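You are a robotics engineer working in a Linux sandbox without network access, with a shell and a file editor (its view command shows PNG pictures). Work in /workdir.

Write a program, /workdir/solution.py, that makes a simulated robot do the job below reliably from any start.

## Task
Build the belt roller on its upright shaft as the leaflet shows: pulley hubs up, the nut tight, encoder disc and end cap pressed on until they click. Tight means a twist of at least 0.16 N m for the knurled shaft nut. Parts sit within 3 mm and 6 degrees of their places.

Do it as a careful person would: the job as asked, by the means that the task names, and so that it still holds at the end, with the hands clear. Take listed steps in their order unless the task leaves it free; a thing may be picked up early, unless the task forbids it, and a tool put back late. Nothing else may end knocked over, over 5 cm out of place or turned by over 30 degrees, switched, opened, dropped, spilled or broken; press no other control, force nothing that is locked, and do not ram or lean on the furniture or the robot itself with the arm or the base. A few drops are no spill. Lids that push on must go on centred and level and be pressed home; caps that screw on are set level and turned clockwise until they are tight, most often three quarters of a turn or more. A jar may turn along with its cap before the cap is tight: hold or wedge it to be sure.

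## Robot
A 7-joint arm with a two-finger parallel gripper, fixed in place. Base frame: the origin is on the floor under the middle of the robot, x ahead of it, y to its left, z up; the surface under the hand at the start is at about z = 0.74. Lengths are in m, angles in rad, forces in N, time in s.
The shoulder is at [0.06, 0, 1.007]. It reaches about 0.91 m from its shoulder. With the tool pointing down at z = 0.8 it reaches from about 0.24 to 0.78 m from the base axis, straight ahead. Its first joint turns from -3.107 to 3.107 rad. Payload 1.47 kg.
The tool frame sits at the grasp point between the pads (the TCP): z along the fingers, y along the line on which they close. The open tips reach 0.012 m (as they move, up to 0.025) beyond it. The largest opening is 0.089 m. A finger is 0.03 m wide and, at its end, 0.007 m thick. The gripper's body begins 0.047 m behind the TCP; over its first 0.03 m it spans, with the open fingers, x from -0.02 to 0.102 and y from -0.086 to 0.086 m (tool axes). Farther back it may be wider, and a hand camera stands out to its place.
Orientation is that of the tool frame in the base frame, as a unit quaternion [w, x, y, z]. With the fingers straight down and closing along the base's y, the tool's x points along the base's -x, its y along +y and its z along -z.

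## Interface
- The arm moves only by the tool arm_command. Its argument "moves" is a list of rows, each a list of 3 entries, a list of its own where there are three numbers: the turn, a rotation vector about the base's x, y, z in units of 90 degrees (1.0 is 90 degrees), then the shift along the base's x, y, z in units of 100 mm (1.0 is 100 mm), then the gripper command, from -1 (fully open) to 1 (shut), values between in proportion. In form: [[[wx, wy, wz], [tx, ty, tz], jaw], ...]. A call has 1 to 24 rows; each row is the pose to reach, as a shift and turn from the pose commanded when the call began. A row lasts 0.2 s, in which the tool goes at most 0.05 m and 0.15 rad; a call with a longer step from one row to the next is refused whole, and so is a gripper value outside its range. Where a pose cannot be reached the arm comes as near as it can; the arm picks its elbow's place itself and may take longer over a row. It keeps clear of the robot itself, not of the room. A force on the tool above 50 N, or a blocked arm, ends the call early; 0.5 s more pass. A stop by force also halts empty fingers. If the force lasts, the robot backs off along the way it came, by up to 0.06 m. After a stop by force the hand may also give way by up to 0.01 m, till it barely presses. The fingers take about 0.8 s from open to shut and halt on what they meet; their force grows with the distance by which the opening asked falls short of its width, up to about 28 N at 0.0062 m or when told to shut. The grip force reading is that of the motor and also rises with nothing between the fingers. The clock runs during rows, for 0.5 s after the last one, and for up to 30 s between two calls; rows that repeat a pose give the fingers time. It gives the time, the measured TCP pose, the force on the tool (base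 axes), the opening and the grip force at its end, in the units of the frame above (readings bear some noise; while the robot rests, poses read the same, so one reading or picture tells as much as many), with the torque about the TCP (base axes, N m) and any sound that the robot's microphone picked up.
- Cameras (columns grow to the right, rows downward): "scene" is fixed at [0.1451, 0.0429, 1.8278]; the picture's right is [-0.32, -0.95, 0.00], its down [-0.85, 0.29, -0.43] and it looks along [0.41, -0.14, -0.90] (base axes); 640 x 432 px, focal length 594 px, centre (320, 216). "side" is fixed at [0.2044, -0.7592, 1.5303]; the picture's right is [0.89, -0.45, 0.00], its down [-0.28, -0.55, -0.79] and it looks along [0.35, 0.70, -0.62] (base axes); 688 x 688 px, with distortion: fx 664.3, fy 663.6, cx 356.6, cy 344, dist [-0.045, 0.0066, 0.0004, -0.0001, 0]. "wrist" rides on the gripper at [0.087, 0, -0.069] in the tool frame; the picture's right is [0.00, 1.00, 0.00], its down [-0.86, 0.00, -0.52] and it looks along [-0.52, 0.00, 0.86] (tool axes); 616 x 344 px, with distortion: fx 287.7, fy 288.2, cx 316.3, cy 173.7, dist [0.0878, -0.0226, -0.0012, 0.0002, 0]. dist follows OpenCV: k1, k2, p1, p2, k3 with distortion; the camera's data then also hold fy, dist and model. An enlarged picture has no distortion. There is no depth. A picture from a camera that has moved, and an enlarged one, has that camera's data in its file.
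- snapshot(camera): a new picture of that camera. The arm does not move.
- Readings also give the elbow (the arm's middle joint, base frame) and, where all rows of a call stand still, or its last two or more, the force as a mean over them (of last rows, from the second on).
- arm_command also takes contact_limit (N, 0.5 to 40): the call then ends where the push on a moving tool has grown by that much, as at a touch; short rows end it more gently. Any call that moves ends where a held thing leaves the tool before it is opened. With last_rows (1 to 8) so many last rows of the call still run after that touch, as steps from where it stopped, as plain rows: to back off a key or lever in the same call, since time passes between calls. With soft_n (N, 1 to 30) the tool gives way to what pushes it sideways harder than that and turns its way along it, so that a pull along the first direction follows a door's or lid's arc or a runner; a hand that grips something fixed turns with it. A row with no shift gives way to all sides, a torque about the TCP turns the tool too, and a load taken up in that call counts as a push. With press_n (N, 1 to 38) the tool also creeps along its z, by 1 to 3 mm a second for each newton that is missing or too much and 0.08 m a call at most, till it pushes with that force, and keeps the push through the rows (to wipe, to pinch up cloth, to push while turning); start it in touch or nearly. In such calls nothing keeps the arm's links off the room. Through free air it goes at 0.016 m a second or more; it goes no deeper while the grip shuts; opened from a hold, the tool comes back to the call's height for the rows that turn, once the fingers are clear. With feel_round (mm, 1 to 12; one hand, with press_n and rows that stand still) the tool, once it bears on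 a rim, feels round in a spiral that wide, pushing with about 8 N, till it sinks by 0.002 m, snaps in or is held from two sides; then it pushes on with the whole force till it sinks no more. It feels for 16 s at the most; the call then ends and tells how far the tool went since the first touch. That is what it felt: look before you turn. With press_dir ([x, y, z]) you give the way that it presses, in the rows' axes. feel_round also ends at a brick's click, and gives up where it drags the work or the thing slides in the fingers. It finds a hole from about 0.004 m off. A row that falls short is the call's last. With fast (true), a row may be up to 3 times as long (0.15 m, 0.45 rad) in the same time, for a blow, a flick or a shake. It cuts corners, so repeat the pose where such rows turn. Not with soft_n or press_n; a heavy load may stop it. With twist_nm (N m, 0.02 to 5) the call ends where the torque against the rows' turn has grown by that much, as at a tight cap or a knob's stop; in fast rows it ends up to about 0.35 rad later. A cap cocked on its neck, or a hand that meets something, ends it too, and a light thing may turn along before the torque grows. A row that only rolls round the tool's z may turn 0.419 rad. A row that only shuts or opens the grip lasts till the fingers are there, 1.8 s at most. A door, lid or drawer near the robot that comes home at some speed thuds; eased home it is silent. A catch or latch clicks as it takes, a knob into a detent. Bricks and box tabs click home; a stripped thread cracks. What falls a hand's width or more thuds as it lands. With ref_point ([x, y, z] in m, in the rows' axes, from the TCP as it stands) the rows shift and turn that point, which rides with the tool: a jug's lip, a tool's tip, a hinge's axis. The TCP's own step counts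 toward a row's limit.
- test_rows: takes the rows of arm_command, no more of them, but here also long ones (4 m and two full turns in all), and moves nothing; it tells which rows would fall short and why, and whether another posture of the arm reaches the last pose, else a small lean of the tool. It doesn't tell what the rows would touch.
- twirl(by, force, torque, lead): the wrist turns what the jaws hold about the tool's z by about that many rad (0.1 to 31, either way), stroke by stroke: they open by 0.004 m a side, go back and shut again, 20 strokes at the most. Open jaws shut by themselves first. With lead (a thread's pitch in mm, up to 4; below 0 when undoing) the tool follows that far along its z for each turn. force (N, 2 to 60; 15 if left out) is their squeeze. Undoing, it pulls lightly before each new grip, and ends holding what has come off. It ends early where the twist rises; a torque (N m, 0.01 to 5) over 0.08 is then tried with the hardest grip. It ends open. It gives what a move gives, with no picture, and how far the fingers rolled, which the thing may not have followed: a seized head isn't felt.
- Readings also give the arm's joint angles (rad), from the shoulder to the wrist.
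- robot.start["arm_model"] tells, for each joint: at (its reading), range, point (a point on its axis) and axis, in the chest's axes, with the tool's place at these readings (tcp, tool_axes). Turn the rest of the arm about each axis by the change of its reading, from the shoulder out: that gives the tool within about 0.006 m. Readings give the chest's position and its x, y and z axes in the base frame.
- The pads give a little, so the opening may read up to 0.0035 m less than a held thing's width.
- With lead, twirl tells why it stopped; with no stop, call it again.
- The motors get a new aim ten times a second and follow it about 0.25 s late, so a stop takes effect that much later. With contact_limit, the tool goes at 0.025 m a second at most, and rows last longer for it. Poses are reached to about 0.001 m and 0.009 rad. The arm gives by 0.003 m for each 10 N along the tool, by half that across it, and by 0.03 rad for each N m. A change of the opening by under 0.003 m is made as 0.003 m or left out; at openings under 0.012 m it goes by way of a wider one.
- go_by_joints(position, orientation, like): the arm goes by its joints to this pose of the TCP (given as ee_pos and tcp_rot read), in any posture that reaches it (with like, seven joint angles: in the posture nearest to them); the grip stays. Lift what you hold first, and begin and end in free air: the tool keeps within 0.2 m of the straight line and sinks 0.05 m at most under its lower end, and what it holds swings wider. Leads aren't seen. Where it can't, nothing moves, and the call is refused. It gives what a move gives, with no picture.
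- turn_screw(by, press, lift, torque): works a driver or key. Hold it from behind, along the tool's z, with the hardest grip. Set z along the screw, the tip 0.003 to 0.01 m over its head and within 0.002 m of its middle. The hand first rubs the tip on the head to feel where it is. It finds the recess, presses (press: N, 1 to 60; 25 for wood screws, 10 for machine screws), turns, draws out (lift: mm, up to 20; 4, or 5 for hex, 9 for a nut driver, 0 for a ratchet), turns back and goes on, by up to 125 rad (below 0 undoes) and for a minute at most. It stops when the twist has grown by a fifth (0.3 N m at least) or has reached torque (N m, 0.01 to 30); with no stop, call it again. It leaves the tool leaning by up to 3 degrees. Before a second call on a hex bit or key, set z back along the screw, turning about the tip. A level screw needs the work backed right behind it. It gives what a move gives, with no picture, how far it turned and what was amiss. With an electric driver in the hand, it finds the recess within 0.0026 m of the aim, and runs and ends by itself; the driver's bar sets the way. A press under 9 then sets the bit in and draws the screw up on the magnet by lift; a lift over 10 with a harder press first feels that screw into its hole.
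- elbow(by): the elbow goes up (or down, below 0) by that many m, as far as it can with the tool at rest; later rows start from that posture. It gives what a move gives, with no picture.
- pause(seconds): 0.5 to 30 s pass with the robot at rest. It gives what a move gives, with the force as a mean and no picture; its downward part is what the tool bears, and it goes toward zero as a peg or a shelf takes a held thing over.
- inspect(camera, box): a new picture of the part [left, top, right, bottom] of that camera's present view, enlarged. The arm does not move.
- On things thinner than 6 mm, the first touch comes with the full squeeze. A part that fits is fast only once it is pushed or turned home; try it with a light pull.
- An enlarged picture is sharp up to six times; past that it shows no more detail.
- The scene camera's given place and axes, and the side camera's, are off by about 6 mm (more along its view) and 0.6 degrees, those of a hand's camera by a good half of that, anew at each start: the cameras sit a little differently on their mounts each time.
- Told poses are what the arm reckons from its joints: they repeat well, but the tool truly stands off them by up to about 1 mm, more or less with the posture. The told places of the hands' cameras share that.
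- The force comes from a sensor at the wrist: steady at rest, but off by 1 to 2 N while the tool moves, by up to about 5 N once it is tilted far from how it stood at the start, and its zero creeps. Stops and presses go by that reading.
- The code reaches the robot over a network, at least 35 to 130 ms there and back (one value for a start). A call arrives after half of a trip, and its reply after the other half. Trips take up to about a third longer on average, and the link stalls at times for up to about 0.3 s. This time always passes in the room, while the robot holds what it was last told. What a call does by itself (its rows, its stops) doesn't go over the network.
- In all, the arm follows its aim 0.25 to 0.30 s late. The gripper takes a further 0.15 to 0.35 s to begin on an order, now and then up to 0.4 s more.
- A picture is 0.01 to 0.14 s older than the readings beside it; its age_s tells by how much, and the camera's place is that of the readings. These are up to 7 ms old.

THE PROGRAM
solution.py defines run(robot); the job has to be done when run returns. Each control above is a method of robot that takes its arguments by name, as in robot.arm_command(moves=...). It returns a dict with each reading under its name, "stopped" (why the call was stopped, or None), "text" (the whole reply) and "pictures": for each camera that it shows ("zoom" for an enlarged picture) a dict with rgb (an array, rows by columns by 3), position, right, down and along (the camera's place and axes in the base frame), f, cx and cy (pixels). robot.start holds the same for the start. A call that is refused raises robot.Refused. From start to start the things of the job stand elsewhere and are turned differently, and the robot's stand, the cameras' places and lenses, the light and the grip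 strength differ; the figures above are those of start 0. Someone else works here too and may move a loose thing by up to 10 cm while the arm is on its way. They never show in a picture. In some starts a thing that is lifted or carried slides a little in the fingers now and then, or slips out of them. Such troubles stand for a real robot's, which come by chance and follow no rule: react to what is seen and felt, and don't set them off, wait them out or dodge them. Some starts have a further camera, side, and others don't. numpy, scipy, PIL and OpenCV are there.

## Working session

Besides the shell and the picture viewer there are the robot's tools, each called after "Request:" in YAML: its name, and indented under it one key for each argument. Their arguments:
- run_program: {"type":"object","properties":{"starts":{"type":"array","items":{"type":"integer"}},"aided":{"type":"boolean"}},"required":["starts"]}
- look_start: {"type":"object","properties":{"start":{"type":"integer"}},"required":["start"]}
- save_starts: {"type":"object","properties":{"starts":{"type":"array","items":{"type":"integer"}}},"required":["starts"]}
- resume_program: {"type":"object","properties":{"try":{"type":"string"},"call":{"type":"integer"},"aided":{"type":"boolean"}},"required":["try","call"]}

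Start 0 reads:
t: 0.0
ee_pos: [0.3506, 0.2654, 1.2301]
tcp_rot: [0.0, 0.0, 1.0, 0.0]
wrist_force: [0.0, 0.0, 0.0]
moment: [0.0, 0.0, 0.0]
opening: 0.0888
grasp_force: 0.1
joint angles: [0.726, -0.138, 0.012, 1.419, 0.002, 1.861, -2.403]
elbow: [0.0679, 0.0079, 1.304]
chest position: [0.0, -0.0, 1.007]
chest axes: [[1.0, -0.0002, 0.0], [0.0002, 1.0, 0.0], [0.0, 0.0, 1.0]]
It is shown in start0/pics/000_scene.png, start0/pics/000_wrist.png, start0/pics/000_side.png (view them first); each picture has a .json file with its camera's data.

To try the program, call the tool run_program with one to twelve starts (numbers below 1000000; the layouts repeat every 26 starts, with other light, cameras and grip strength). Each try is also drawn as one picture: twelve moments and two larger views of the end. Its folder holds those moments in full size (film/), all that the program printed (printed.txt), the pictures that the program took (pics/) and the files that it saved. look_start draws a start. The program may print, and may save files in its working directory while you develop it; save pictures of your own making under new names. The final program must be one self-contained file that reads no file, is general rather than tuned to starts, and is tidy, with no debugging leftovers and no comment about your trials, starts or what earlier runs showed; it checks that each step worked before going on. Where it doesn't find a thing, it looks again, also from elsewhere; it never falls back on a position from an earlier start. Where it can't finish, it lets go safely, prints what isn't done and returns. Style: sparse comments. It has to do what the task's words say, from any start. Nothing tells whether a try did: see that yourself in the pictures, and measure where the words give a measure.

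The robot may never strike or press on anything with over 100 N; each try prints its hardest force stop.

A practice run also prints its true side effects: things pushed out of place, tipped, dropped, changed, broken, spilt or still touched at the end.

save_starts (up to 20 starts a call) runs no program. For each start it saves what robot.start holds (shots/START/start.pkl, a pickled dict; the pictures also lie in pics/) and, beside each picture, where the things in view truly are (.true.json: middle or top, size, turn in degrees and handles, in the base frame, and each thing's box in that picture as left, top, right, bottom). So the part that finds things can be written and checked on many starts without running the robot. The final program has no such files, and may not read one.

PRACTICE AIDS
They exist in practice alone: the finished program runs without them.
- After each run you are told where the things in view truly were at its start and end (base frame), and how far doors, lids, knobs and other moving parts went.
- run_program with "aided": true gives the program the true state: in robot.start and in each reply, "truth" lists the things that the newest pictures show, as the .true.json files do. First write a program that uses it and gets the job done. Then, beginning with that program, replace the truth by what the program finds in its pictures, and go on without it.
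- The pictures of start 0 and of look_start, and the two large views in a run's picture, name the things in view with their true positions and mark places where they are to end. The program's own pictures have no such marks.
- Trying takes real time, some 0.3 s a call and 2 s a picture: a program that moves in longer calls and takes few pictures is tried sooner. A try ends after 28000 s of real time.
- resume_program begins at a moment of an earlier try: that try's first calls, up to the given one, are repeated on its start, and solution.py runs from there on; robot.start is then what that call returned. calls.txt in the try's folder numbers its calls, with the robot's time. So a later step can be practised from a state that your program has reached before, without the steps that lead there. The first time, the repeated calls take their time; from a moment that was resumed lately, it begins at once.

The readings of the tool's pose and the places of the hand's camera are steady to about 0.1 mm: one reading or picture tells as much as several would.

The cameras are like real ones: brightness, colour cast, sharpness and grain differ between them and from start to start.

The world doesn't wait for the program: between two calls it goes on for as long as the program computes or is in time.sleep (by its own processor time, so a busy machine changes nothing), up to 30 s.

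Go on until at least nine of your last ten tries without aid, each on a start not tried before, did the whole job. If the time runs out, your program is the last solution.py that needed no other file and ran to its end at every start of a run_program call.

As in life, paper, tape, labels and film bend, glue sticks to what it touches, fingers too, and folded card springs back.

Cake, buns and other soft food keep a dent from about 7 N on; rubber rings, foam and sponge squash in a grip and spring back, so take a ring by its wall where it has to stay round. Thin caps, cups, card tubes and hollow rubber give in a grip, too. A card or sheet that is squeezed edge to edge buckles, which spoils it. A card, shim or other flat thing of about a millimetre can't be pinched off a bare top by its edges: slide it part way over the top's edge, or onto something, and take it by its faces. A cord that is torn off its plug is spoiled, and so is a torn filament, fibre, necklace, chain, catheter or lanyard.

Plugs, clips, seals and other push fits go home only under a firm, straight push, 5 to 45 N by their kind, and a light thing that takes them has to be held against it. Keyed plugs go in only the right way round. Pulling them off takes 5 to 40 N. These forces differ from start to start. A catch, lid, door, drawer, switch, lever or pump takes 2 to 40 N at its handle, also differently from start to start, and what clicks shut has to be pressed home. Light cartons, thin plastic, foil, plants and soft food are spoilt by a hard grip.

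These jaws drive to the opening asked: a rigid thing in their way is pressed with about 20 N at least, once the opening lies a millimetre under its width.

```bash
cd /workdir; ls -laR . | head -50; nproc; free -g; python3 --version
```

```text
.:
total 16
drwxr-xr-x  4 agent agent 4096 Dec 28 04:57 .
drwxr-xr-x 22 root  root  4096 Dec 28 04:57 ..
drwxr-xr-x  2 agent agent 4096 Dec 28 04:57 pics
drwxr-xr-x  3 agent agent 4096 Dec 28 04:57 start0

./pics:
total 8
drwxr-xr-x 2 agent agent 4096 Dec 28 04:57 .
drwxr-xr-x 4 agent agent 4096 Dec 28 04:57 ..

./start0:
total 12
drwxr-xr-x 3 agent agent 4096 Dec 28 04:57 .
drwxr-xr-x 4 agent agent 4096 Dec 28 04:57 ..
drwxr-xr-x 2 agent agent 4096 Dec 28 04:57 pics

./start0/pics:
total 1296
drwxr-xr-x 2 agent agent   4096 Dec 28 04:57 .
drwxr-xr-x 3 agent agent   4096 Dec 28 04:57 ..
-rw-r--r-- 1 agent agent    199 Jan  1  1970 000_scene.json
-rw-r--r-- 1 agent agent 393875 Jan  1  1970 000_scene.png
-rw-r--r-- 1 agent agent    277 Jan  1  1970 000_side.json
-rw-r--r-- 1 agent agent 610784 Jan  1  1970 000_side.png
-rw-r--r-- 1 agent agent    272 Jan  1  1970 000_wrist.json
-rw-r--r-- 1 agent agent 292139 Jan  1  1970 000_wrist.png
2
               total        used        free      shared  buff/cache   available
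Mem:               3           0           3           0           0           3
Swap:              0           0           0
Python 3.13.15
```

View /workdir/start0/pics/000_scene.png

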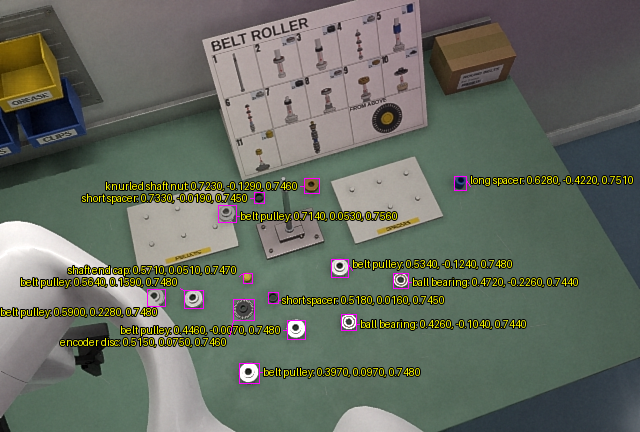

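View /workdir/start0/pics/000_wrist.png

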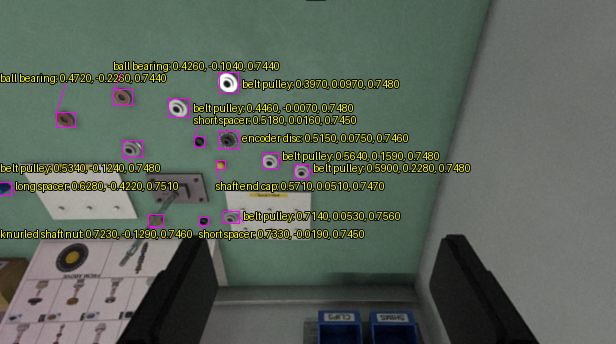

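View /workdir/start0/pics/000_side.png

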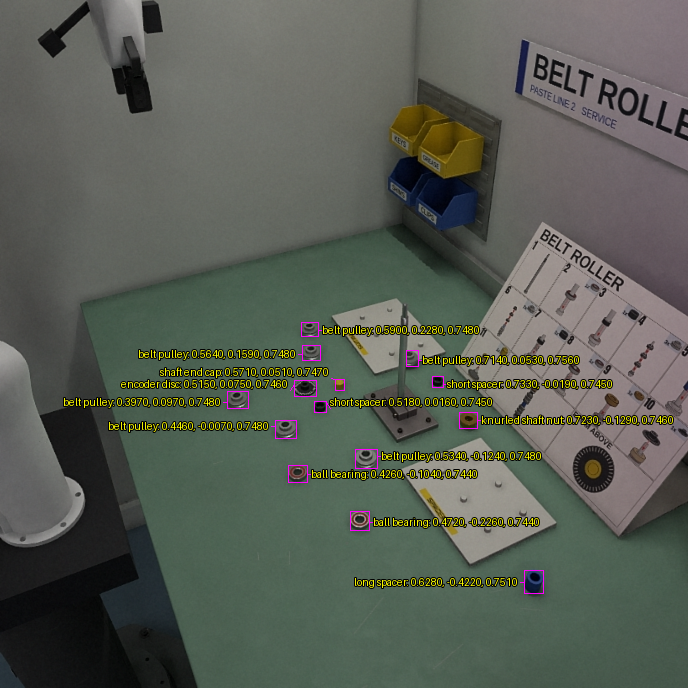

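Request:
save_starts:
  starts: [0,1,2,3,4,5,6,7,8,9,10,11,12]

```text
shots/0: start.pkl, pics/000_scene.true.json, pics/000_wrist.true.json, pics/000_side.true.json
shots/1: start.pkl, pics/000_scene.true.json, pics/000_wrist.true.json, pics/000_side.true.json
shots/2: start.pkl, pics/000_scene.true.json, pics/000_wrist.true.json, pics/000_side.true.json
shots/3: start.pkl, pics/000_scene.true.json, pics/000_wrist.true.json, pics/000_side.true.json
shots/4: start.pkl, pics/000_scene.true.json, pics/000_wrist.true.json, pics/000_side.true.json
shots/5: start.pkl, pics/000_scene.true.json, pics/000_wrist.true.json, pics/000_side.true.json
shots/6: start.pkl, pics/000_scene.true.json, pics/000_wrist.true.json, pics/000_side.true.json
shots/7: start.pkl, pics/000_scene.true.json, pics/000_wrist.true.json, pics/000_side.true.json
shots/8: start.pkl, pics/000_scene.true.json, pics/000_wrist.true.json, pics/000_side.true.json
shots/9: start.pkl, pics/000_scene.true.json, pics/000_wrist.true.json, pics/000_side.true.json
shots/10: start.pkl, pics/000_scene.true.json, pics/000_wrist.true.json, pics/000_side.true.json
shots/11: start.pkl, pics/000_scene.true.json, pics/000_wrist.true.json, pics/000_side.true.json
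shots/12: start.pkl, pics/000_scene.true.json, pics/000_wrist.true.json, pics/000_side.true.json
```

```bash
cd /workdir; cat start0/pics/*.json; echo; ls -R . | head -60; pip list 2>/dev/null
```

```text
{"position": [0.1451, 0.0429, 1.8278], "right": [-0.3177, -0.9482, 0.0], "down": [-0.8541, 0.2862, -0.4342], "along": [0.4117, -0.1379, -0.9008], "f": 593.5, "cx": 320.0, "cy": 216.0, "age_s": 0.083}{"position": [0.2044, -0.7592, 1.5303], "right": [0.8949, -0.4462, 0.0], "down": [-0.2752, -0.5518, -0.7873], "along": [0.3513, 0.7045, -0.6166], "f": 664.3, "cx": 356.6, "cy": 344.0, "fy": 663.6, "dist": [-0.045, 0.0066, 0.0004, -0.0001, 0], "model": "radial", "age_s": 0.072}{"position": [0.2629, 0.2653, 1.2994], "right": [0.0001, 1.0, -0.0003], "down": [0.8558, 0.0, 0.5174], "along": [0.5174, -0.0002, -0.8558], "f": 287.7, "cx": 316.3, "cy": 173.7, "fy": 288.2, "dist": [0.0878, -0.0226, -0.0012, 0.0002, 0], "model": "radial", "age_s": 0.073}
.:
pics
shots
start0

./pics:

./shots:
0
1
10
11
12
2
3
4
5
6
7
8
9

./shots/0:
pics
start.pkl

./shots/0/pics:
000_scene.json
000_scene.png
000_scene.true.json
000_side.json
000_side.png
000_side.true.json
000_wrist.json
000_wrist.png
000_wrist.true.json

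./shots/1:
pics
start.pkl

./shots/1/pics:
000_scene.json
000_scene.png
000_scene.true.json
000_side.json
000_side.png
000_side.true.json
000_wrist.json
000_wrist.png
000_wrist.true.json

./shots/10:
pics
start.pkl

./shots/10/pics:
000_scene.json
000_scene.png
000_scene.true.json
```

Request:
save_starts:
  starts: [13,14,15,16,17,18,19,20,21,22,23,24,25]

```text
shots/13: start.pkl, pics/000_scene.true.json, pics/000_wrist.true.json, pics/000_side.true.json
shots/14: start.pkl, pics/000_scene.true.json, pics/000_wrist.true.json, pics/000_side.true.json
shots/15: start.pkl, pics/000_scene.true.json, pics/000_wrist.true.json, pics/000_side.true.json
shots/16: start.pkl, pics/000_scene.true.json, pics/000_wrist.true.json, pics/000_side.true.json
shots/17: start.pkl, pics/000_scene.true.json, pics/000_wrist.true.json, pics/000_side.true.json
shots/18: start.pkl, pics/000_scene.true.json, pics/000_wrist.true.json, pics/000_side.true.json
shots/19: start.pkl, pics/000_scene.true.json, pics/000_wrist.true.json, pics/000_side.true.json
shots/20: start.pkl, pics/000_scene.true.json, pics/000_wrist.true.json, pics/000_side.true.json
shots/21: start.pkl, pics/000_scene.true.json, pics/000_wrist.true.json, pics/000_side.true.json
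shots/22: start.pkl, pics/000_scene.true.json, pics/000_wrist.true.json, pics/000_side.true.json
shots/23: start.pkl, pics/000_scene.true.json, pics/000_wrist.true.json, pics/000_side.true.json
shots/24: start.pkl, pics/000_scene.true.json, pics/000_wrist.true.json, pics/000_side.true.json
shots/25: start.pkl, pics/000_scene.true.json, pics/000_wrist.true.json, pics/000_side.true.json
```

```bash
cd /workdir; cat shots/0/pics/000_scene.true.json; echo; python3 -c "
import pickle
d=pickle.load(open('shots/0/start.pkl','rb'))
for k,v in d.items():
    if k=='pictures':
        for c,p in v.items(): print(c,{a:(b if a!='rgb' else b.shape) for a,b in p.items()})
    else: print(k,repr(v))
import cv2,scipy,numpy,PIL; print(cv2.__version__,scipy.__version__,numpy.__version__,PIL.__version__)
"; python3 -c "import torch"; python3 -c "import sklearn"; python3 -c "import matplotlib"; which gcc g++ cc; python3 -c "help('modules')" | head -80
```

```text
{"time_s": 0.0, "things": [{"name": "ball bearing", "centre": [0.472, -0.226, 0.744], "size": [0.028, 0.028, 0.008], "yaw": -63.0, "tilt": 0, "foot_top_z": [0.74, 0.748], "box": [393, 273, 408, 288]}, {"name": "short spacer", "centre": [0.518, 0.016, 0.745], "size": [0.019, 0.019, 0.01], "yaw": 128.0, "tilt": 0, "foot_top_z": [0.74, 0.75], "box": [268, 292, 278, 303]}, {"name": "belt pulley", "centre": [0.59, 0.228, 0.748], "size": [0.034, 0.034, 0.016], "yaw": 149.0, "tilt": 0, "foot_top_z": [0.74, 0.756], "box": [147, 289, 165, 306]}, {"name": "belt pulley", "centre": [0.446, -0.007, 0.748], "size": [0.034, 0.034, 0.016], "yaw": -28.0, "tilt": 0, "foot_top_z": [0.74, 0.756], "box": [287, 320, 305, 339]}, {"name": "belt pulley", "centre": [0.714, 0.053, 0.756], "size": [0.034, 0.034, 0.016], "yaw": 46.0, "tilt": 0, "foot_top_z":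 [0.748, 0.764], "box": [218, 205, 236, 222]}, {"name": "long spacer", "centre": [0.628, -0.422, 0.751], "size": [0.021, 0.021, 0.022], "yaw": 159.0, "tilt": 0, "foot_top_z": [0.74, 0.762], "box": [454, 176, 466, 190]}, {"name": "belt pulley", "centre": [0.564, 0.159, 0.748], "size": [0.034, 0.034, 0.016], "yaw": -158.0, "tilt": 0, "foot_top_z": [0.74, 0.756], "box": [184, 290, 203, 308]}, {"name": "belt pulley", "centre": [0.534, -0.124, 0.748], "size": [0.034, 0.034, 0.016], "yaw": 177.0, "tilt": 0, "foot_top_z": [0.74, 0.756], "box": [331, 259, 348, 277]}, {"name": "belt pulley", "centre": [0.397, 0.097, 0.748], "size": [0.034, 0.034, 0.016], "yaw": -39.0, "tilt": 0, "foot_top_z": [0.74, 0.756], "box": [239, 363, 259, 383]}, {"name": "short spacer", "centre": [0.733, -0.019, 0.745], "size": [0.019, 0.019, 0.01], "yaw": 19.0, "tilt": 0, "foot_top_z": [0.74, 0.75], "box": [254, 192, 264, 203]}, {"name": "ball bearing", "centre": [0.426, -0.104, 0.744], "size": [0.028, 0.028, 0.008], "yaw": -44.0, "tilt": 0, "foot_top_z": [0.74, 0.748], "box": [341, 314, 356, 330]}, {"name": "knurled shaft nut", "centre": [0.723, -0.129, 0.746], "size": [0.03, 0.03, 0.013], "yaw": 4.0, "tilt": 0, "foot_top_z": [0.74, 0.753], "box": [304, 178, 319, 193]}, {"name": "encoder disc", "centre": [0.515, 0.075, 0.746], "size": [0.04, 0.04, 0.012], "yaw": -103.0, "tilt": 0, "foot_top_z": [0.74, 0.752], "box": [233, 299, 254, 320]}, {"name": "shaft end cap", "centre": [0.571, 0.051, 0.747], "size": [0.016, 0.016, 0.015], "yaw": -111.0, "tilt": 0, "foot_top_z": [0.74, 0.755], "box": [243, 273, 252, 283]}]}
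stopped None
text 't: 0.0\nee_pos: [0.3506, 0.2654, 1.2301]\ntcp_rot: [0.0, 0.0, 1.0, 0.0]\nwrist_force: [0.0, 0.0, 0.0]\nmoment: [0.0, 0.0, 0.0]\nopening: 0.0888\ngrasp_force: 0.1\njoint angles: [0.726, -0.138, 0.012, 1.419, 0.002, 1.861, -2.403]\nelbow: [0.0679, 0.0079, 1.304]\nchest position: [0.0, -0.0, 1.007]\nchest axes: [[1.0, -0.0002, 0.0], [0.0002, 1.0, 0.0], [0.0, 0.0, 1.0]]'
t 0.0
ee_pos [0.3506, 0.2654, 1.2301]
tcp_rot [0.0, 0.0, 1.0, 0.0]
wrist_force [0.0, 0.0, 0.0]
moment [0.0, 0.0, 0.0]
opening 0.0888
grasp_force 0.1
joint angles [0.726, -0.138, 0.012, 1.419, 0.002, 1.861, -2.403]
elbow [0.0679, 0.0079, 1.304]
chest position [0.0, -0.0, 1.007]
chest axes [[1.0, -0.0002, 0.0], [0.0002, 1.0, 0.0], [0.0, 0.0, 1.0]]
scene {'position': array([0.1451, 0.0429, 1.8278]), 'right': array([-0.3177, -0.9482,  0.    ]), 'down': array([-0.8541,  0.2862, -0.4342]), 'along': array([ 0.4117, -0.1379, -0.9008]), 'f': 593.5, 'cx': 320.0, 'cy': 216.0, 'age_s': 0.083, 'rgb': (432, 640, 3)}
wrist {'position': array([0.2629, 0.2653, 1.2994]), 'right': array([ 1.e-04,  1.e+00, -3.e-04]), 'down': array([0.8558, 0.    , 0.5174]), 'along': array([ 5.174e-01, -2.000e-04, -8.558e-01]), 'f': 287.7, 'cx': 316.3, 'cy': 173.7, 'fy': 288.2, 'dist': array([ 0.0878, -0.0226, -0.0012,  0.0002,  0.    ]), 'model': 'radial', 'age_s': 0.073, 'rgb': (344, 616, 3)}
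side {'position': array([ 0.2044, -0.7592,  1.5303]), 'right': array([ 0.8949, -0.4462,  0.    ]), 'down': array([-0.2752, -0.5518, -0.7873]), 'along': array([ 0.3513,  0.7045, -0.6166]), 'f': 664.3, 'cx': 356.6, 'cy': 344.0, 'fy': 663.6, 'dist': array([-0.045 ,  0.0066,  0.0004, -0.0001,  0.    ]), 'model': 'radial', 'age_s': 0.072, 'rgb': (688, 688, 3)}
arm_model {'at': [0.72553, -0.1384, 0.01274, 1.41843, 0.00175, 1.86122, -2.40332], 'range': [[-3.05433, 3.05433], [-2.02458, 2.05949], [-3.05433, 3.05433], [-0.05236, 3.15905], [-3.05433, 3.05433], [-1.65806, 3.10669], [-3.05433, 3.05433]], 'point': [[0.06, 0.0, 0.0], [0.06, 0.0, 0.0], [0.0298, -0.0268, 0.2902], [0.0682, 0.0082, 0.2974], [0.2943, 0.2143, 0.4699], [0.2943, 0.2143, 0.4699], [0.3505, 0.2655, 0.3729]], 'axis': [[0.0, 0.0, 1.0], [-0.6635, 0.7481, 0.0], [-0.1032, -0.0915, 0.9904], [-0.6729, 0.7397, -0.0018], [0.7083, 0.645, 0.2866], [-0.6733, 0.7394, 0.0], [0.0003, 0.0002, -1.0]], 'slides': [False, False, False, False, False, False, False], 'tcp': [0.3506, 0.2655, 0.2231], 'tool_axes': [[-1.0, -0.0004, -0.0003], [-0.0004, 1.0, 0.0002], [0.0003, 0.0002, -1.0]]}
4.12.0 1.16.1 2.3.5 12.3.0

Please wait a moment while I gather a list of all available modules...

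OpenGL              _stat               fcntl               readline
PIL                 _statistics         filecmp             reprlib
__future__          _string             fileinput           resource
__hello__           _strptime           fnmatch             rlcompleter
__phello__          _struct             fractions           robot_link
_abc                _suggestions        fsspec              runpy
_aix_support        _symtable           ftplib              sched
_android_support    _sysconfig          functools           scipy
_apple_support      _sysconfigdata__linux_x86_64-linux-gnu gc                  secrets
_ast                _testbuffer         genericpath         select
_asyncio            _testcapi           getopt              selectors
_bisect             _testclinic         getpass             shelve
_blake2             _testclinic_limited gettext             shlex
_bz2                _testexternalinspection glfw                shutil
_codecs             _testimportmultiple glob                signal
_codecs_cn          _testinternalcapi   graphlib            site
_codecs_hk          _testlimitedcapi    grp                 smtplib
_codecs_iso2022     _testmultiphase     gzip                socket
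_codecs_jp          _testsinglephase    hashlib             socketserver
_codecs_kr          _thread             heapq               sqlite3
_codecs_tw          _threading_local    hmac                sre_compile
_collections        _tokenize           html                sre_constants
_collections_abc    _tracemalloc        http                sre_parse
_colorize           _typing             idlelib             ssl
_compat_pickle      _uuid               imaplib             stat
_compression        _warnings           importlib           statistics
_contextvars        _weakref            importlib_resources string
_csv                _weakrefset         inspect             stringprep
_ctypes             _xxtestfuzz         io                  struct
_ctypes_test        _zoneinfo           ipaddress           subprocess
_curses             abc                 itertools           symtable
_curses_panel       absl                json                sys
_datetime           antigravity         keyword             sysconfig
_dbm                argparse            linecache           syslog
_decimal            array               locale              tabnanny
_elementtree        ast                 logging             tarfile
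_functools          asyncio             lzma                tempfile
_gdbm               atexit              mailbox             termios
_hashlib            base64              marshal             test
_heapq              bdb                 math                textwrap
_imp                binascii            mimetypes           this
_interpchannels     bisect              mmap                threading
_interpqueues       builtins            modulefinder        time
_interpreters       bz2                 mujoco              timeit
_io                 cProfile            multiprocessing     tkinter
_ios_support        calendar            netrc               token
_json               cmath               ntpath              tokenize
_locale             cmd                 nturl2path          tomllib
_lsprof             code                numbers             trace
_lzma               codecs              numpy               traceback
_markupbase         codeop              opcode              tracemalloc
_md5                collections         operator            tty
_multibytecodec     colorsys            optparse            turtle
_multiprocessing    compileall          os                  turtledemo
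_opcode             concurrent          pathlib             types
_opcode_metadata    configparser        pdb                 typing
_operator           contextlib          pickle              typing_extensions
_osx_support        contextvars         pickletools         unicodedata
_pickle             copy                pkgutil             unittest
_posixshmem         copyreg             platform            urllib
_posixsubprocess    csv                 plistlib            uuid
_py_abc             ctypes              poplib              venv
_pydatetime         curses              posix               warnings
_pydecimal          cv2                 posixpath           wave
_pyio               dataclasses         pprint              weakref
_pylong             datetime            profile             webbrowser
_pyrepl             dbm                 pstats              wsgiref
_queue              decimal             pty                 xml
_random             difflib             pwd                 xmlrpc
_sha1               dis                 py_compile          xxlimited
_sha2               doctest             pyclbr              xxlimited_35
_sha3               email               pydoc               xxsubtype
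_signal             encodings           pydoc_data          zipapp
_sitebuiltins       ensurepip           pyexpat             zipfile
_socket             enum                queue               zipimport
_sqlite3            errno               quopri              zipp
_sre                etils               random              zlibTraceback (most recent call last):
  File "<string>", line 1, in <module>
    import torch
ModuleNotFoundError: No module named 'torch'
Traceback (most recent call last):
  File "<string>", line 1, in <module>
    import sklearn
ModuleNotFoundError: No module named 'sklearn'
Traceback (most recent call last):
  File "<string>", line 1, in <module>
    import matplotlib
ModuleNotFoundError: No module named 'matplotlib'
which: no gcc in (/usr/local/sbin:/usr/local/bin:/usr/sbin:/usr/bin:/sbin:/bin)
which: no g++ in (/usr/local/sbin:/usr/local/bin:/usr/sbin:/usr/bin:/sbin:/bin)
which: no cc in (/usr/local/sbin:/usr/local/bin:/usr/sbin:/usr/bin:/sbin:/bin)
```

```bash
cd /workdir; mkdir -p w; cat > w/mont.py <<'E'
import pickle,cv2,numpy as np,json
ims=[]
for s in range(26):
    d=pickle.load(open(f'shots/{s}/start.pkl','rb'))
    im=d['pictures']['scene']['rgb'].copy()
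    print(s,list(d['pictures']),im.shape,d['ee_pos'],d['tcp_rot'],d['pictures']['scene']['position'],d['pictures']['scene']['f'],d['pictures']['wrist']['f'],d['pictures']['wrist']['rgb'].shape, d['chest position'])
    im=cv2.resize(im,(640,432))
    cv2.putText(im,str(s),(5,25),0,1,(255,255,0),2)
    ims.append(im)
for k in range(0,26,9):
    g=ims[k:k+9]
    while len(g)<9: g.append(np.zeros_like(ims[0]))
    m=np.vstack([np.hstack(g[i:i+3]) for i in (0,3,6)])
    cv2.imwrite(f'w/m{k//9}.png',m[...,::-1])
E
python3 w/mont.py
```

```text
0 ['scene', 'wrist', 'side'] (432, 640, 3) [0.3506, 0.2654, 1.2301] [0.0, 0.0, 1.0, 0.0] [0.1451 0.0429 1.8278] 593.5 287.7 (344, 616, 3) [0.0, -0.0, 1.007]
1 ['scene', 'wrist', 'side'] (432, 640, 3) [0.2924, -0.3096, 1.1796] [0.0, 0.0, 1.0, 0.0] [ 0.3443 -0.0353  1.9143] 593.5 287.7 (344, 616, 3) [-0.0, -0.0001, 1.007]
2 ['scene', 'wrist', 'side'] (432, 640, 3) [0.4444, 0.0699, 1.1595] [0.0, 0.0, 1.0, 0.0] [ 0.8266 -0.136   1.8445] 573.6 287.7 (344, 616, 3) [-0.0002, 0.0001, 1.0069]
3 ['scene', 'wrist', 'side'] (432, 640, 3) [0.2901, 0.2247, 1.2225] [-0.001, 0.0, 1.0, 0.0] [ 0.253  -0.0167  1.9481] 502.5 287.7 (344, 616, 3) [0.0, -0.0, 1.007]
4 ['scene', 'wrist', 'side'] (432, 640, 3) [0.3184, 0.0355, 1.25] [0.0, 0.0, 1.0, 0.0] [0.2625 0.1075 1.8788] 553.6 287.7 (344, 616, 3) [0.0002, -0.0001, 1.007]
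5 ['scene', 'wrist', 'side'] (432, 640, 3) [0.3842, 0.0737, 1.1742] [0.0, 0.002, 1.0, -0.001] [0.672  0.1152 1.8817] 543.2 287.7 (344, 616, 3) [-0.0001, 0.0001, 1.007]
6 ['scene', 'wrist', 'side'] (432, 640, 3) [0.4128, 0.2385, 1.2009] [0.0, 0.0, 1.0, 0.0] [ 0.2853 -0.1424  1.9212] 499.2 287.7 (344, 616, 3) [-0.0001, 0.0001, 1.0071]
7 ['scene', 'wrist', 'side'] (432, 640, 3) [0.3892, -0.0424, 1.216] [0.0, 0.0, 1.0, 0.0] [0.177  0.3813 1.9098] 514.6 287.7 (344, 616, 3) [0.0001, -0.0001, 1.007]
8 ['scene', 'wrist', 'side'] (432, 640, 3) [0.3587, -0.3686, 1.1566] [0.0, 0.001, 1.0, 0.0] [ 0.2445 -0.1728  1.8702] 581.0 287.7 (344, 616, 3) [0.0002, -0.0, 1.007]
9 ['scene', 'wrist', 'side'] (432, 640, 3) [0.3676, -0.1348, 1.2483] [0.0, 0.0, 1.0, 0.0] [0.6446 0.0208 1.9005] 530.9 287.7 (344, 616, 3) [0.0002, 0.0, 1.0069]
10 ['scene', 'wrist', 'side'] (432, 640, 3) [0.3773, 0.1041, 1.2368] [0.001, -0.003, 1.0, 0.0] [ 0.5222 -0.2646  1.8663] 567.2 287.7 (344, 616, 3) [0.0, 0.0, 1.007]
11 ['scene', 'wrist', 'side'] (432, 640, 3) [0.3507, 0.1738, 1.2366] [0.0, 0.0, 1.0, 0.0] [ 0.4114 -0.0061  1.9137] 593.5 287.7 (344, 616, 3) [0.0002, -0.0001, 1.007]
12 ['scene', 'wrist', 'side'] (432, 640, 3) [0.3609, -0.2983, 1.2031] [0.001, 0.0, 1.0, 0.0] [0.3052 0.0024 1.8765] 593.5 287.7 (344, 616, 3) [0.0, -0.0001, 1.0068]
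13 ['scene', 'wrist', 'side'] (432, 640, 3) [0.3559, 0.2956, 1.1515] [0.0, 0.0, 1.0, 0.0] [ 0.2322 -0.2843  1.911 ] 593.5 287.7 (344, 616, 3) [0.0, 0.0002, 1.0069]
14 ['scene', 'wrist', 'side'] (432, 640, 3) [0.2988, 0.116, 1.2016] [0.0, 0.0, 1.0, 0.0] [0.3352 0.0251 1.932 ] 569.5 287.7 (344, 616, 3) [0.0, -0.0001, 1.0071]
15 ['scene', 'wrist', 'side'] (432, 640, 3) [0.265, 0.2883, 1.2525] [0.0, 0.0, 1.0, -0.001] [0.5686 0.2044 1.9567] 513.8 287.7 (344, 616, 3) [-0.0002, -0.0001, 1.007]
16 ['scene', 'wrist', 'side'] (432, 640, 3) [0.4439, 0.1439, 1.151] [0.0, 0.0, 1.0, 0.001] [ 0.2866 -0.14    1.8644] 593.5 287.7 (344, 616, 3) [0.0, 0.0001, 1.007]
17 ['scene', 'wrist', 'side'] (432, 640, 3) [0.3836, -0.0792, 1.1643] [0.0, 0.0, 1.0, 0.0] [0.3096 0.1776 1.9039] 521.0 287.7 (344, 616, 3) [0.0, -0.0, 1.0071]
18 ['scene', 'wrist', 'side'] (432, 640, 3) [0.4433, 0.0529, 1.2232] [0.0, 0.001, 1.0, -0.001] [ 0.5694 -0.0041  1.8818] 457.1 287.7 (344, 616, 3) [-0.0, -0.0, 1.007]
19 ['scene', 'wrist', 'side'] (432, 640, 3) [0.288, 0.1406, 1.1953] [0.0, 0.001, 1.0, 0.0] [ 0.2482 -0.1026  1.8513] 553.3 287.7 (344, 616, 3) [0.0, 0.0, 1.0071]
20 ['scene', 'wrist', 'side'] (432, 640, 3) [0.3845, -0.0759, 1.2345] [0.0, 0.0, 1.0, 0.0] [ 0.6225 -0.0816  1.9427] 593.5 287.7 (344, 616, 3) [0.0001, 0.0001, 1.0069]
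21 ['scene', 'wrist', 'side'] (432, 640, 3) [0.2956, 0.2399, 1.2426] [0.001, 0.0, 1.0, 0.001] [ 0.2955 -0.0602  1.9209] 543.9 287.7 (344, 616, 3) [0.0001, 0.0001, 1.0069]
22 ['scene', 'wrist', 'side'] (432, 640, 3) [0.4578, -0.1546, 1.149] [0.0, 0.001, 1.0, 0.001] [0.6931 0.1672 1.9066] 490.3 287.7 (344, 616, 3) [0.0, 0.0001, 1.007]
23 ['scene', 'wrist', 'side'] (432, 640, 3) [0.3234, -0.2848, 1.1485] [0.0, 0.001, 1.0, 0.0] [ 2.0950e-01 -8.0000e-04  1.9066e+00] 550.5 287.7 (344, 616, 3) [-0.0001, -0.0, 1.0069]
24 ['scene', 'wrist', 'side'] (432, 640, 3) [0.2971, 0.1194, 1.2381] [0.0, 0.0, 1.0, 0.0] [0.2329 0.0189 1.8758] 593.5 287.7 (344, 616, 3) [-0.0001, -0.0, 1.0071]
25 ['scene', 'wrist', 'side'] (432, 640, 3) [0.3159, 0.0519, 1.2198] [-0.001, 0.001, 1.0, -0.001] [ 0.1591 -0.2442  1.8748] 593.5 287.7 (344, 616, 3) [-0.0, -0.0001, 1.0071]
```

View /workdir/w/m0.png

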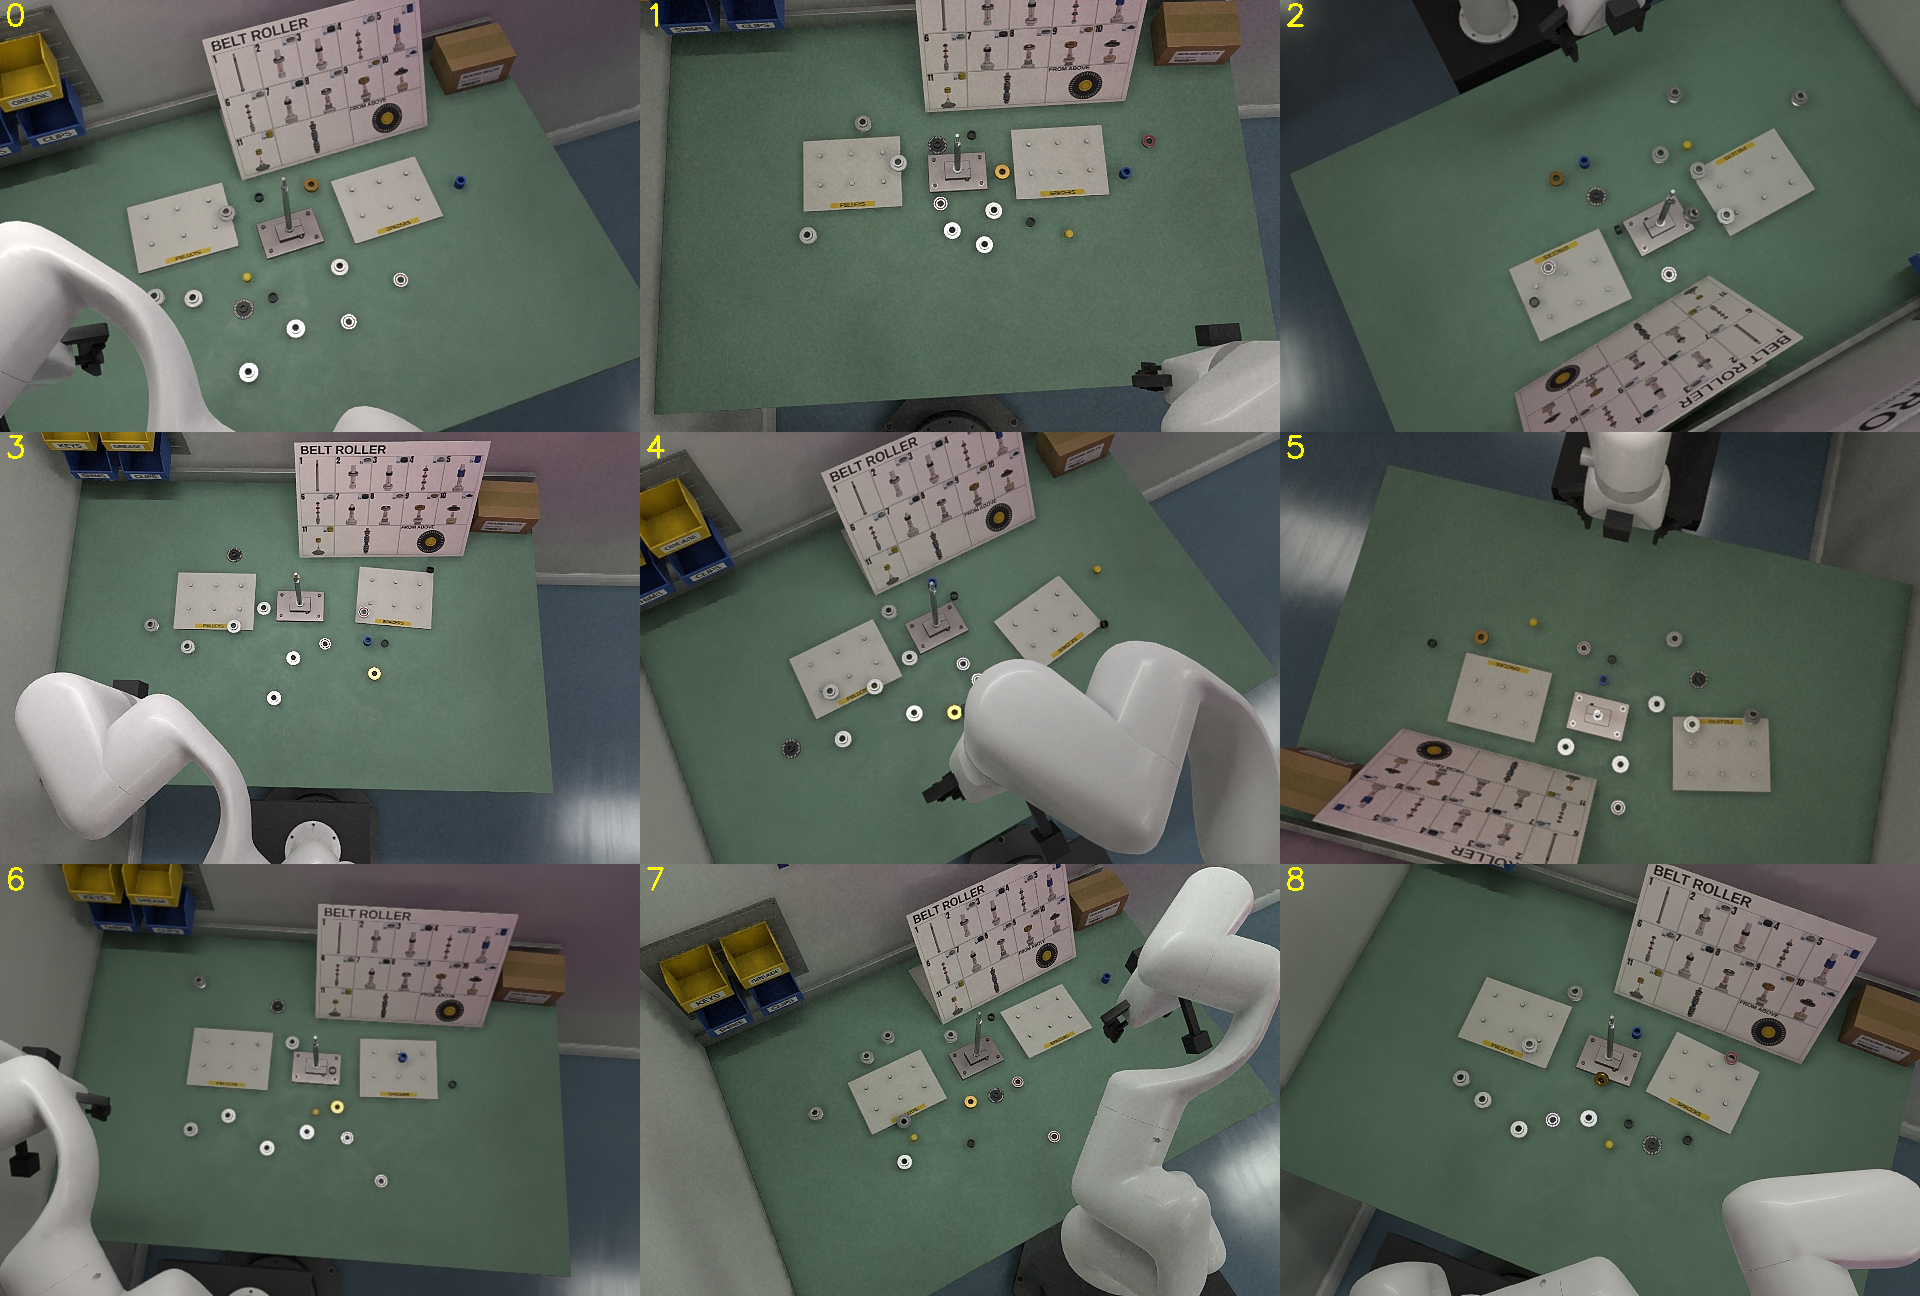

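```bash
cd /workdir; cat > w/truth.py <<'E'
import json,glob
def truth(s):
    T={}
    for f in glob.glob(f'/workdir/shots/{s}/pics/*.true.json'):
        for t in json.load(open(f))['things']:
            T[(t['name'],tuple(t['centre']))]=t
    return list(T.values())
if __name__=='__main__':
  for s in range(26):
    T=truth(s)
    print(s,len(T))
    for t in sorted(T,key=lambda t:t['name']):
        if s<2 or t['tilt']!=0 or t['foot_top_z'][0]!=0.74: print('   ',t['name'],t['centre'],t['size'],t['tilt'],t['foot_top_z'])
  import numpy as np
  P=np.array([t['centre'] for s in range(26) for t in truth(s)])
  print(P.min(0),P.max(0),np.hypot(P[:,0],P[:,1]).max(),np.hypot(P[:,0],P[:,1]).min())
  for s in range(26):
    P=np.array([t['centre'] for t in truth(s)])[:,:2]
    D=np.linalg.norm(P[:,None]-P[None],axis=2)+np.eye(len(P))
    print(s,D.min().round(3),np.hypot(*P.T).max().round(3),end='; ')
E
python3 w/truth.py
cat > solution.py <<'E'
import numpy as np, cv2
def run(robot):
    r=robot.inspect(camera='scene',box=[195,0,435,185])
    r=robot.inspect(camera='scene',box=[200,10,320,100])
    r=robot.inspect(camera='scene',box=[310,0,430,90])
    r=robot.inspect(camera='scene',box=[210,80,330,180])
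    r=robot.inspect(camera='scene',box=[315,60,435,160])
    r=robot.inspect(camera='side',box=[350,290,460,450])
    print(r['text'])
    print({k:(v if k!='rgb' else v.shape) for k,v in r['pictures']['zoom'].items()})
    r=robot.inspect(camera='wrist',box=[100,100,200,200])
    print({k:(v if k!='rgb' else v.shape) for k,v in r['pictures']['zoom'].items()})
    r=robot.inspect(camera='wrist',box=[0,0,616,344])
    print({k:(v if k!='rgb' else v.shape) for k,v in r['pictures']['zoom'].items()})
    r=robot.arm_command(moves=[[[0,0,0],[0,-0.4*i,0],-1] for i in range(1,8)])
    print(r['text']); print(r.keys(), r['pictures'].keys())
    print(dir(robot))
E
```

```text
0 14
    ball bearing [0.472, -0.226, 0.744] [0.028, 0.028, 0.008] 0 [0.74, 0.748]
    ball bearing [0.426, -0.104, 0.744] [0.028, 0.028, 0.008] 0 [0.74, 0.748]
    belt pulley [0.59, 0.228, 0.748] [0.034, 0.034, 0.016] 0 [0.74, 0.756]
    belt pulley [0.446, -0.007, 0.748] [0.034, 0.034, 0.016] 0 [0.74, 0.756]
    belt pulley [0.714, 0.053, 0.756] [0.034, 0.034, 0.016] 0 [0.748, 0.764]
    belt pulley [0.564, 0.159, 0.748] [0.034, 0.034, 0.016] 0 [0.74, 0.756]
    belt pulley [0.534, -0.124, 0.748] [0.034, 0.034, 0.016] 0 [0.74, 0.756]
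    belt pulley [0.397, 0.097, 0.748] [0.034, 0.034, 0.016] 0 [0.74, 0.756]
    encoder disc [0.515, 0.075, 0.746] [0.04, 0.04, 0.012] 0 [0.74, 0.752]
    knurled shaft nut [0.723, -0.129, 0.746] [0.03, 0.03, 0.013] 0 [0.74, 0.753]
    long spacer [0.628, -0.422, 0.751] [0.021, 0.021, 0.022] 0 [0.74, 0.762]
    shaft end cap [0.571, 0.051, 0.747] [0.016, 0.016, 0.015] 0 [0.74, 0.755]
    short spacer [0.518, 0.016, 0.745] [0.019, 0.019, 0.01] 0 [0.74, 0.75]
    short spacer [0.733, -0.019, 0.745] [0.019, 0.019, 0.01] 0 [0.74, 0.75]
1 14
    ball bearing [0.621, -0.017, 0.744] [0.028, 0.028, 0.008] 0 [0.74, 0.748]
    ball bearing [0.729, -0.455, 0.744] [0.028, 0.028, 0.008] 0 [0.74, 0.748]
    belt pulley [0.6, -0.123, 0.748] [0.034, 0.034, 0.016] 0 [0.74, 0.756]
    belt pulley [0.564, -0.037, 0.748] [0.034, 0.034, 0.016] 0 [0.74, 0.756]
    belt pulley [0.532, -0.1, 0.748] [0.034, 0.034, 0.016] 0 [0.74, 0.756]
    belt pulley [0.571, 0.25, 0.748] [0.034, 0.034, 0.016] 0 [0.74, 0.756]
    belt pulley [0.802, 0.135, 0.748] [0.034, 0.034, 0.016] 0 [0.74, 0.756]
    belt pulley [0.709, 0.064, 0.756] [0.034, 0.034, 0.016] 0 [0.748, 0.764]
    encoder disc [0.747, -0.017, 0.746] [0.04, 0.04, 0.012] 0 [0.74, 0.752]
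    knurled shaft nut [0.679, -0.146, 0.746] [0.03, 0.03, 0.013] 0 [0.74, 0.753]
    long spacer [0.662, -0.396, 0.751] [0.021, 0.021, 0.022] 0 [0.74, 0.762]
    shaft end cap [0.544, -0.269, 0.747] [0.016, 0.016, 0.015] 0 [0.74, 0.755]
    short spacer [0.764, -0.089, 0.745] [0.019, 0.019, 0.01] 0 [0.74, 0.75]
    short spacer [0.573, -0.196, 0.745] [0.019, 0.019, 0.01] 0 [0.74, 0.75]
2 14
    ball bearing [0.61, -0.132, 0.752] [0.028, 0.028, 0.008] 0 [0.748, 0.756]
    belt pulley [0.648, 0.162, 0.755] [0.034, 0.034, 0.016] 30 [0.736, 0.774]
    belt pulley [0.68, 0.218, 0.756] [0.034, 0.034, 0.016] 0 [0.748, 0.764]
    belt pulley [0.575, 0.218, 0.756] [0.034, 0.034, 0.016] 0 [0.748, 0.764]
    short spacer [0.606, 0.021, 0.749] [0.019, 0.019, 0.01] 90 [0.738, 0.761]
    short spacer [0.656, -0.184, 0.753] [0.019, 0.019, 0.01] 0 [0.748, 0.758]
3 14
    ball bearing [0.62, -0.114, 0.752] [0.028, 0.028, 0.008] 0 [0.748, 0.756]
    belt pulley [0.577, 0.207, 0.756] [0.034, 0.034, 0.016] 0 [0.748, 0.764]
    short spacer [0.737, -0.283, 0.75] [0.019, 0.019, 0.01] 39 [0.737, 0.762]
4 14
    belt pulley [0.658, 0.209, 0.756] [0.034, 0.034, 0.016] 0 [0.748, 0.764]
    belt pulley [0.624, 0.122, 0.756] [0.034, 0.034, 0.016] 0 [0.748, 0.764]
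    short spacer [0.516, -0.383, 0.749] [0.019, 0.019, 0.01] 34 [0.739, 0.76]
5 14
    belt pulley [0.606, 0.287, 0.756] [0.034, 0.034, 0.016] 0 [0.748, 0.764]
    belt pulley [0.559, 0.406, 0.755] [0.034, 0.034, 0.016] 28 [0.738, 0.772]
6 14
    long spacer [0.673, -0.314, 0.759] [0.021, 0.021, 0.022] 0 [0.748, 0.77]
    short spacer [0.629, -0.145, 0.755] [0.019, 0.019, 0.01] 0 [0.75, 0.76]
7 14
    belt pulley [0.564, 0.329, 0.754] [0.034, 0.034, 0.016] 24 [0.738, 0.77]
8 14
    ball bearing [0.728, -0.29, 0.752] [0.028, 0.028, 0.008] 0 [0.748, 0.756]
    belt pulley [0.604, 0.109, 0.756] [0.034, 0.034, 0.016] 0 [0.748, 0.764]
    knurled shaft nut [0.589, -0.056, 0.753] [0.03, 0.03, 0.013] 49 [0.735, 0.771]
9 14
    belt pulley [0.61, 0.134, 0.753] [0.034, 0.034, 0.016] 19 [0.738, 0.767]
    short spacer [0.652, -0.335, 0.753] [0.019, 0.019, 0.01] 0 [0.748, 0.758]
10 14
    belt pulley [0.576, 0.372, 0.753] [0.034, 0.034, 0.016] 18 [0.739, 0.766]
    short spacer [0.7, -0.191, 0.753] [0.019, 0.019, 0.01] 0 [0.748, 0.758]
    short spacer [0.601, -0.244, 0.753] [0.019, 0.019, 0.01] 0 [0.748, 0.758]
11 14
    ball bearing [0.578, -0.18, 0.752] [0.028, 0.028, 0.008] 0 [0.748, 0.756]
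    belt pulley [0.686, 0.049, 0.754] [0.034, 0.034, 0.016] 24 [0.738, 0.77]
    long spacer [0.55, -0.231, 0.751] [0.021, 0.021, 0.022] 90 [0.736, 0.765]
    short spacer [0.702, -0.084, 0.753] [0.019, 0.019, 0.01] 0 [0.748, 0.758]
12 14
    ball bearing [0.571, -0.252, 0.752] [0.028, 0.028, 0.008] 0 [0.748, 0.756]
    belt pulley [0.615, 0.108, 0.756] [0.034, 0.034, 0.016] 0 [0.748, 0.764]
13 14
    ball bearing [0.682, 0.014, 0.75] [0.028, 0.028, 0.008] 31 [0.738, 0.762]
    belt pulley [0.65, 0.096, 0.758] [0.034, 0.034, 0.016] 0 [0.75, 0.766]
    knurled shaft nut [0.566, -0.141, 0.754] [0.03, 0.03, 0.013] 0 [0.748, 0.761]
    long spacer [0.656, -0.148, 0.759] [0.021, 0.021, 0.022] 0 [0.748, 0.77]
14 14
    ball bearing [0.704, -0.38, 0.752] [0.028, 0.028, 0.008] 0 [0.748, 0.756]
    belt pulley [0.572, 0.063, 0.754] [0.034, 0.034, 0.016] 25 [0.737, 0.772]
    belt pulley [0.589, 0.133, 0.756] [0.034, 0.034, 0.016] 0 [0.748, 0.764]
    long spacer [0.571, -0.301, 0.759] [0.021, 0.021, 0.022] 0 [0.748, 0.77]
    short spacer [0.588, -0.257, 0.753] [0.019, 0.019, 0.01] 0 [0.748, 0.758]
15 14
    belt pulley [0.678, 0.33, 0.756] [0.034, 0.034, 0.016] 0 [0.748, 0.764]
    knurled shaft nut [0.628, -0.106, 0.754] [0.03, 0.03, 0.013] 0 [0.748, 0.761]
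    short spacer [0.706, -0.211, 0.753] [0.019, 0.019, 0.01] 0 [0.748, 0.758]
16 14
    ball bearing [0.689, 0.035, 0.749] [0.028, 0.028, 0.008] 23 [0.738, 0.76]
    belt pulley [0.623, -0.052, 0.758] [0.034, 0.034, 0.016] 0 [0.75, 0.766]
    long spacer [0.68, -0.267, 0.759] [0.021, 0.021, 0.022] 0 [0.748, 0.77]
17 14
    ball bearing [0.636, -0.26, 0.749] [0.028, 0.028, 0.008] 22 [0.738, 0.76]
    belt pulley [0.686, 0.1, 0.758] [0.034, 0.034, 0.016] 0 [0.75, 0.766]
18 14
    belt pulley [0.729, 0.401, 0.753] [0.034, 0.034, 0.016] 20 [0.738, 0.769]
    belt pulley [0.594, 0.491, 0.756] [0.034, 0.034, 0.016] 0 [0.748, 0.764]
    belt pulley [0.653, 0.126, 0.755] [0.034, 0.034, 0.016] 26 [0.739, 0.77]
    knurled shaft nut [0.689, -0.001, 0.754] [0.03, 0.03, 0.013] 0 [0.748, 0.761]
    long spacer [0.602, 0.227, 0.761] [0.021, 0.021, 0.022] 0 [0.75, 0.772]
19 14
    belt pulley [0.682, 0.311, 0.756] [0.034, 0.034, 0.016] 0 [0.748, 0.764]
    belt pulley [0.616, 0.027, 0.755] [0.034, 0.034, 0.016] 27 [0.74, 0.77]
    knurled shaft nut [0.557, -0.104, 0.748] [0.03, 0.03, 0.013] 14 [0.737, 0.76]
    short spacer [0.671, 0.163, 0.75] [0.019, 0.019, 0.01] 43 [0.739, 0.761]
20 14
    belt pulley [0.582, 0.178, 0.756] [0.034, 0.034, 0.016] 0 [0.748, 0.764]
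    belt pulley [0.583, 0.112, 0.756] [0.034, 0.034, 0.016] 0 [0.748, 0.764]
    belt pulley [0.642, 0.176, 0.756] [0.034, 0.034, 0.016] 0 [0.748, 0.764]
    long spacer [0.667, -0.137, 0.759] [0.021, 0.021, 0.022] 0 [0.748, 0.77]
21 14
    belt pulley [0.684, 0.173, 0.756] [0.034, 0.034, 0.016] 0 [0.748, 0.764]
    long spacer [0.665, -0.011, 0.761] [0.021, 0.021, 0.022] 0 [0.75, 0.772]
22 14
    belt pulley [0.581, 0.247, 0.756] [0.034, 0.034, 0.016] 0 [0.748, 0.764]
    belt pulley [0.657, 0.154, 0.754] [0.034, 0.034, 0.016] 24 [0.738, 0.77]
    short spacer [0.593, -0.154, 0.753] [0.019, 0.019, 0.01] 0 [0.748, 0.758]
23 14
    short spacer [0.569, -0.384, 0.749] [0.019, 0.019, 0.01] 90 [0.738, 0.761]
24 14
25 14
    belt pulley [0.618, 0.015, 0.756] [0.034, 0.034, 0.016] 0 [0.748, 0.764]
    short spacer [0.683, -0.072, 0.75] [0.019, 0.019, 0.01] 41 [0.738, 0.762]
    short spacer [0.607, -0.399, 0.753] [0.019, 0.019, 0.01] 0 [0.748, 0.758]
[ 0.367 -0.455  0.744] [0.865 0.508 0.761] 0.9178932399794651 0.3682241165377412
0 0.059 0.757; 1 0.06 0.859; 2 0.058 0.731; 3 0.042 0.803; 4 0.048 0.788; 5 0.049 0.824; 6 0.052 0.874; 7 0.046 0.85; 8 0.058 0.784; 9 0.05 0.846; 10 0.053 0.784; 11 0.049 0.867; 12 0.064 0.797; 13 0.059 0.776; 14 0.047 0.863; 15 0.048 0.889; 16 0.06 0.83; 17 0.066 0.888; 18 0.05 0.918; 19 0.054 0.91; 20 0.06 0.866; 21 0.062 0.913; 22 0.06 0.877; 23 0.06 0.817; 24 0.064 0.831; 25 0.07 0.78; 
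```

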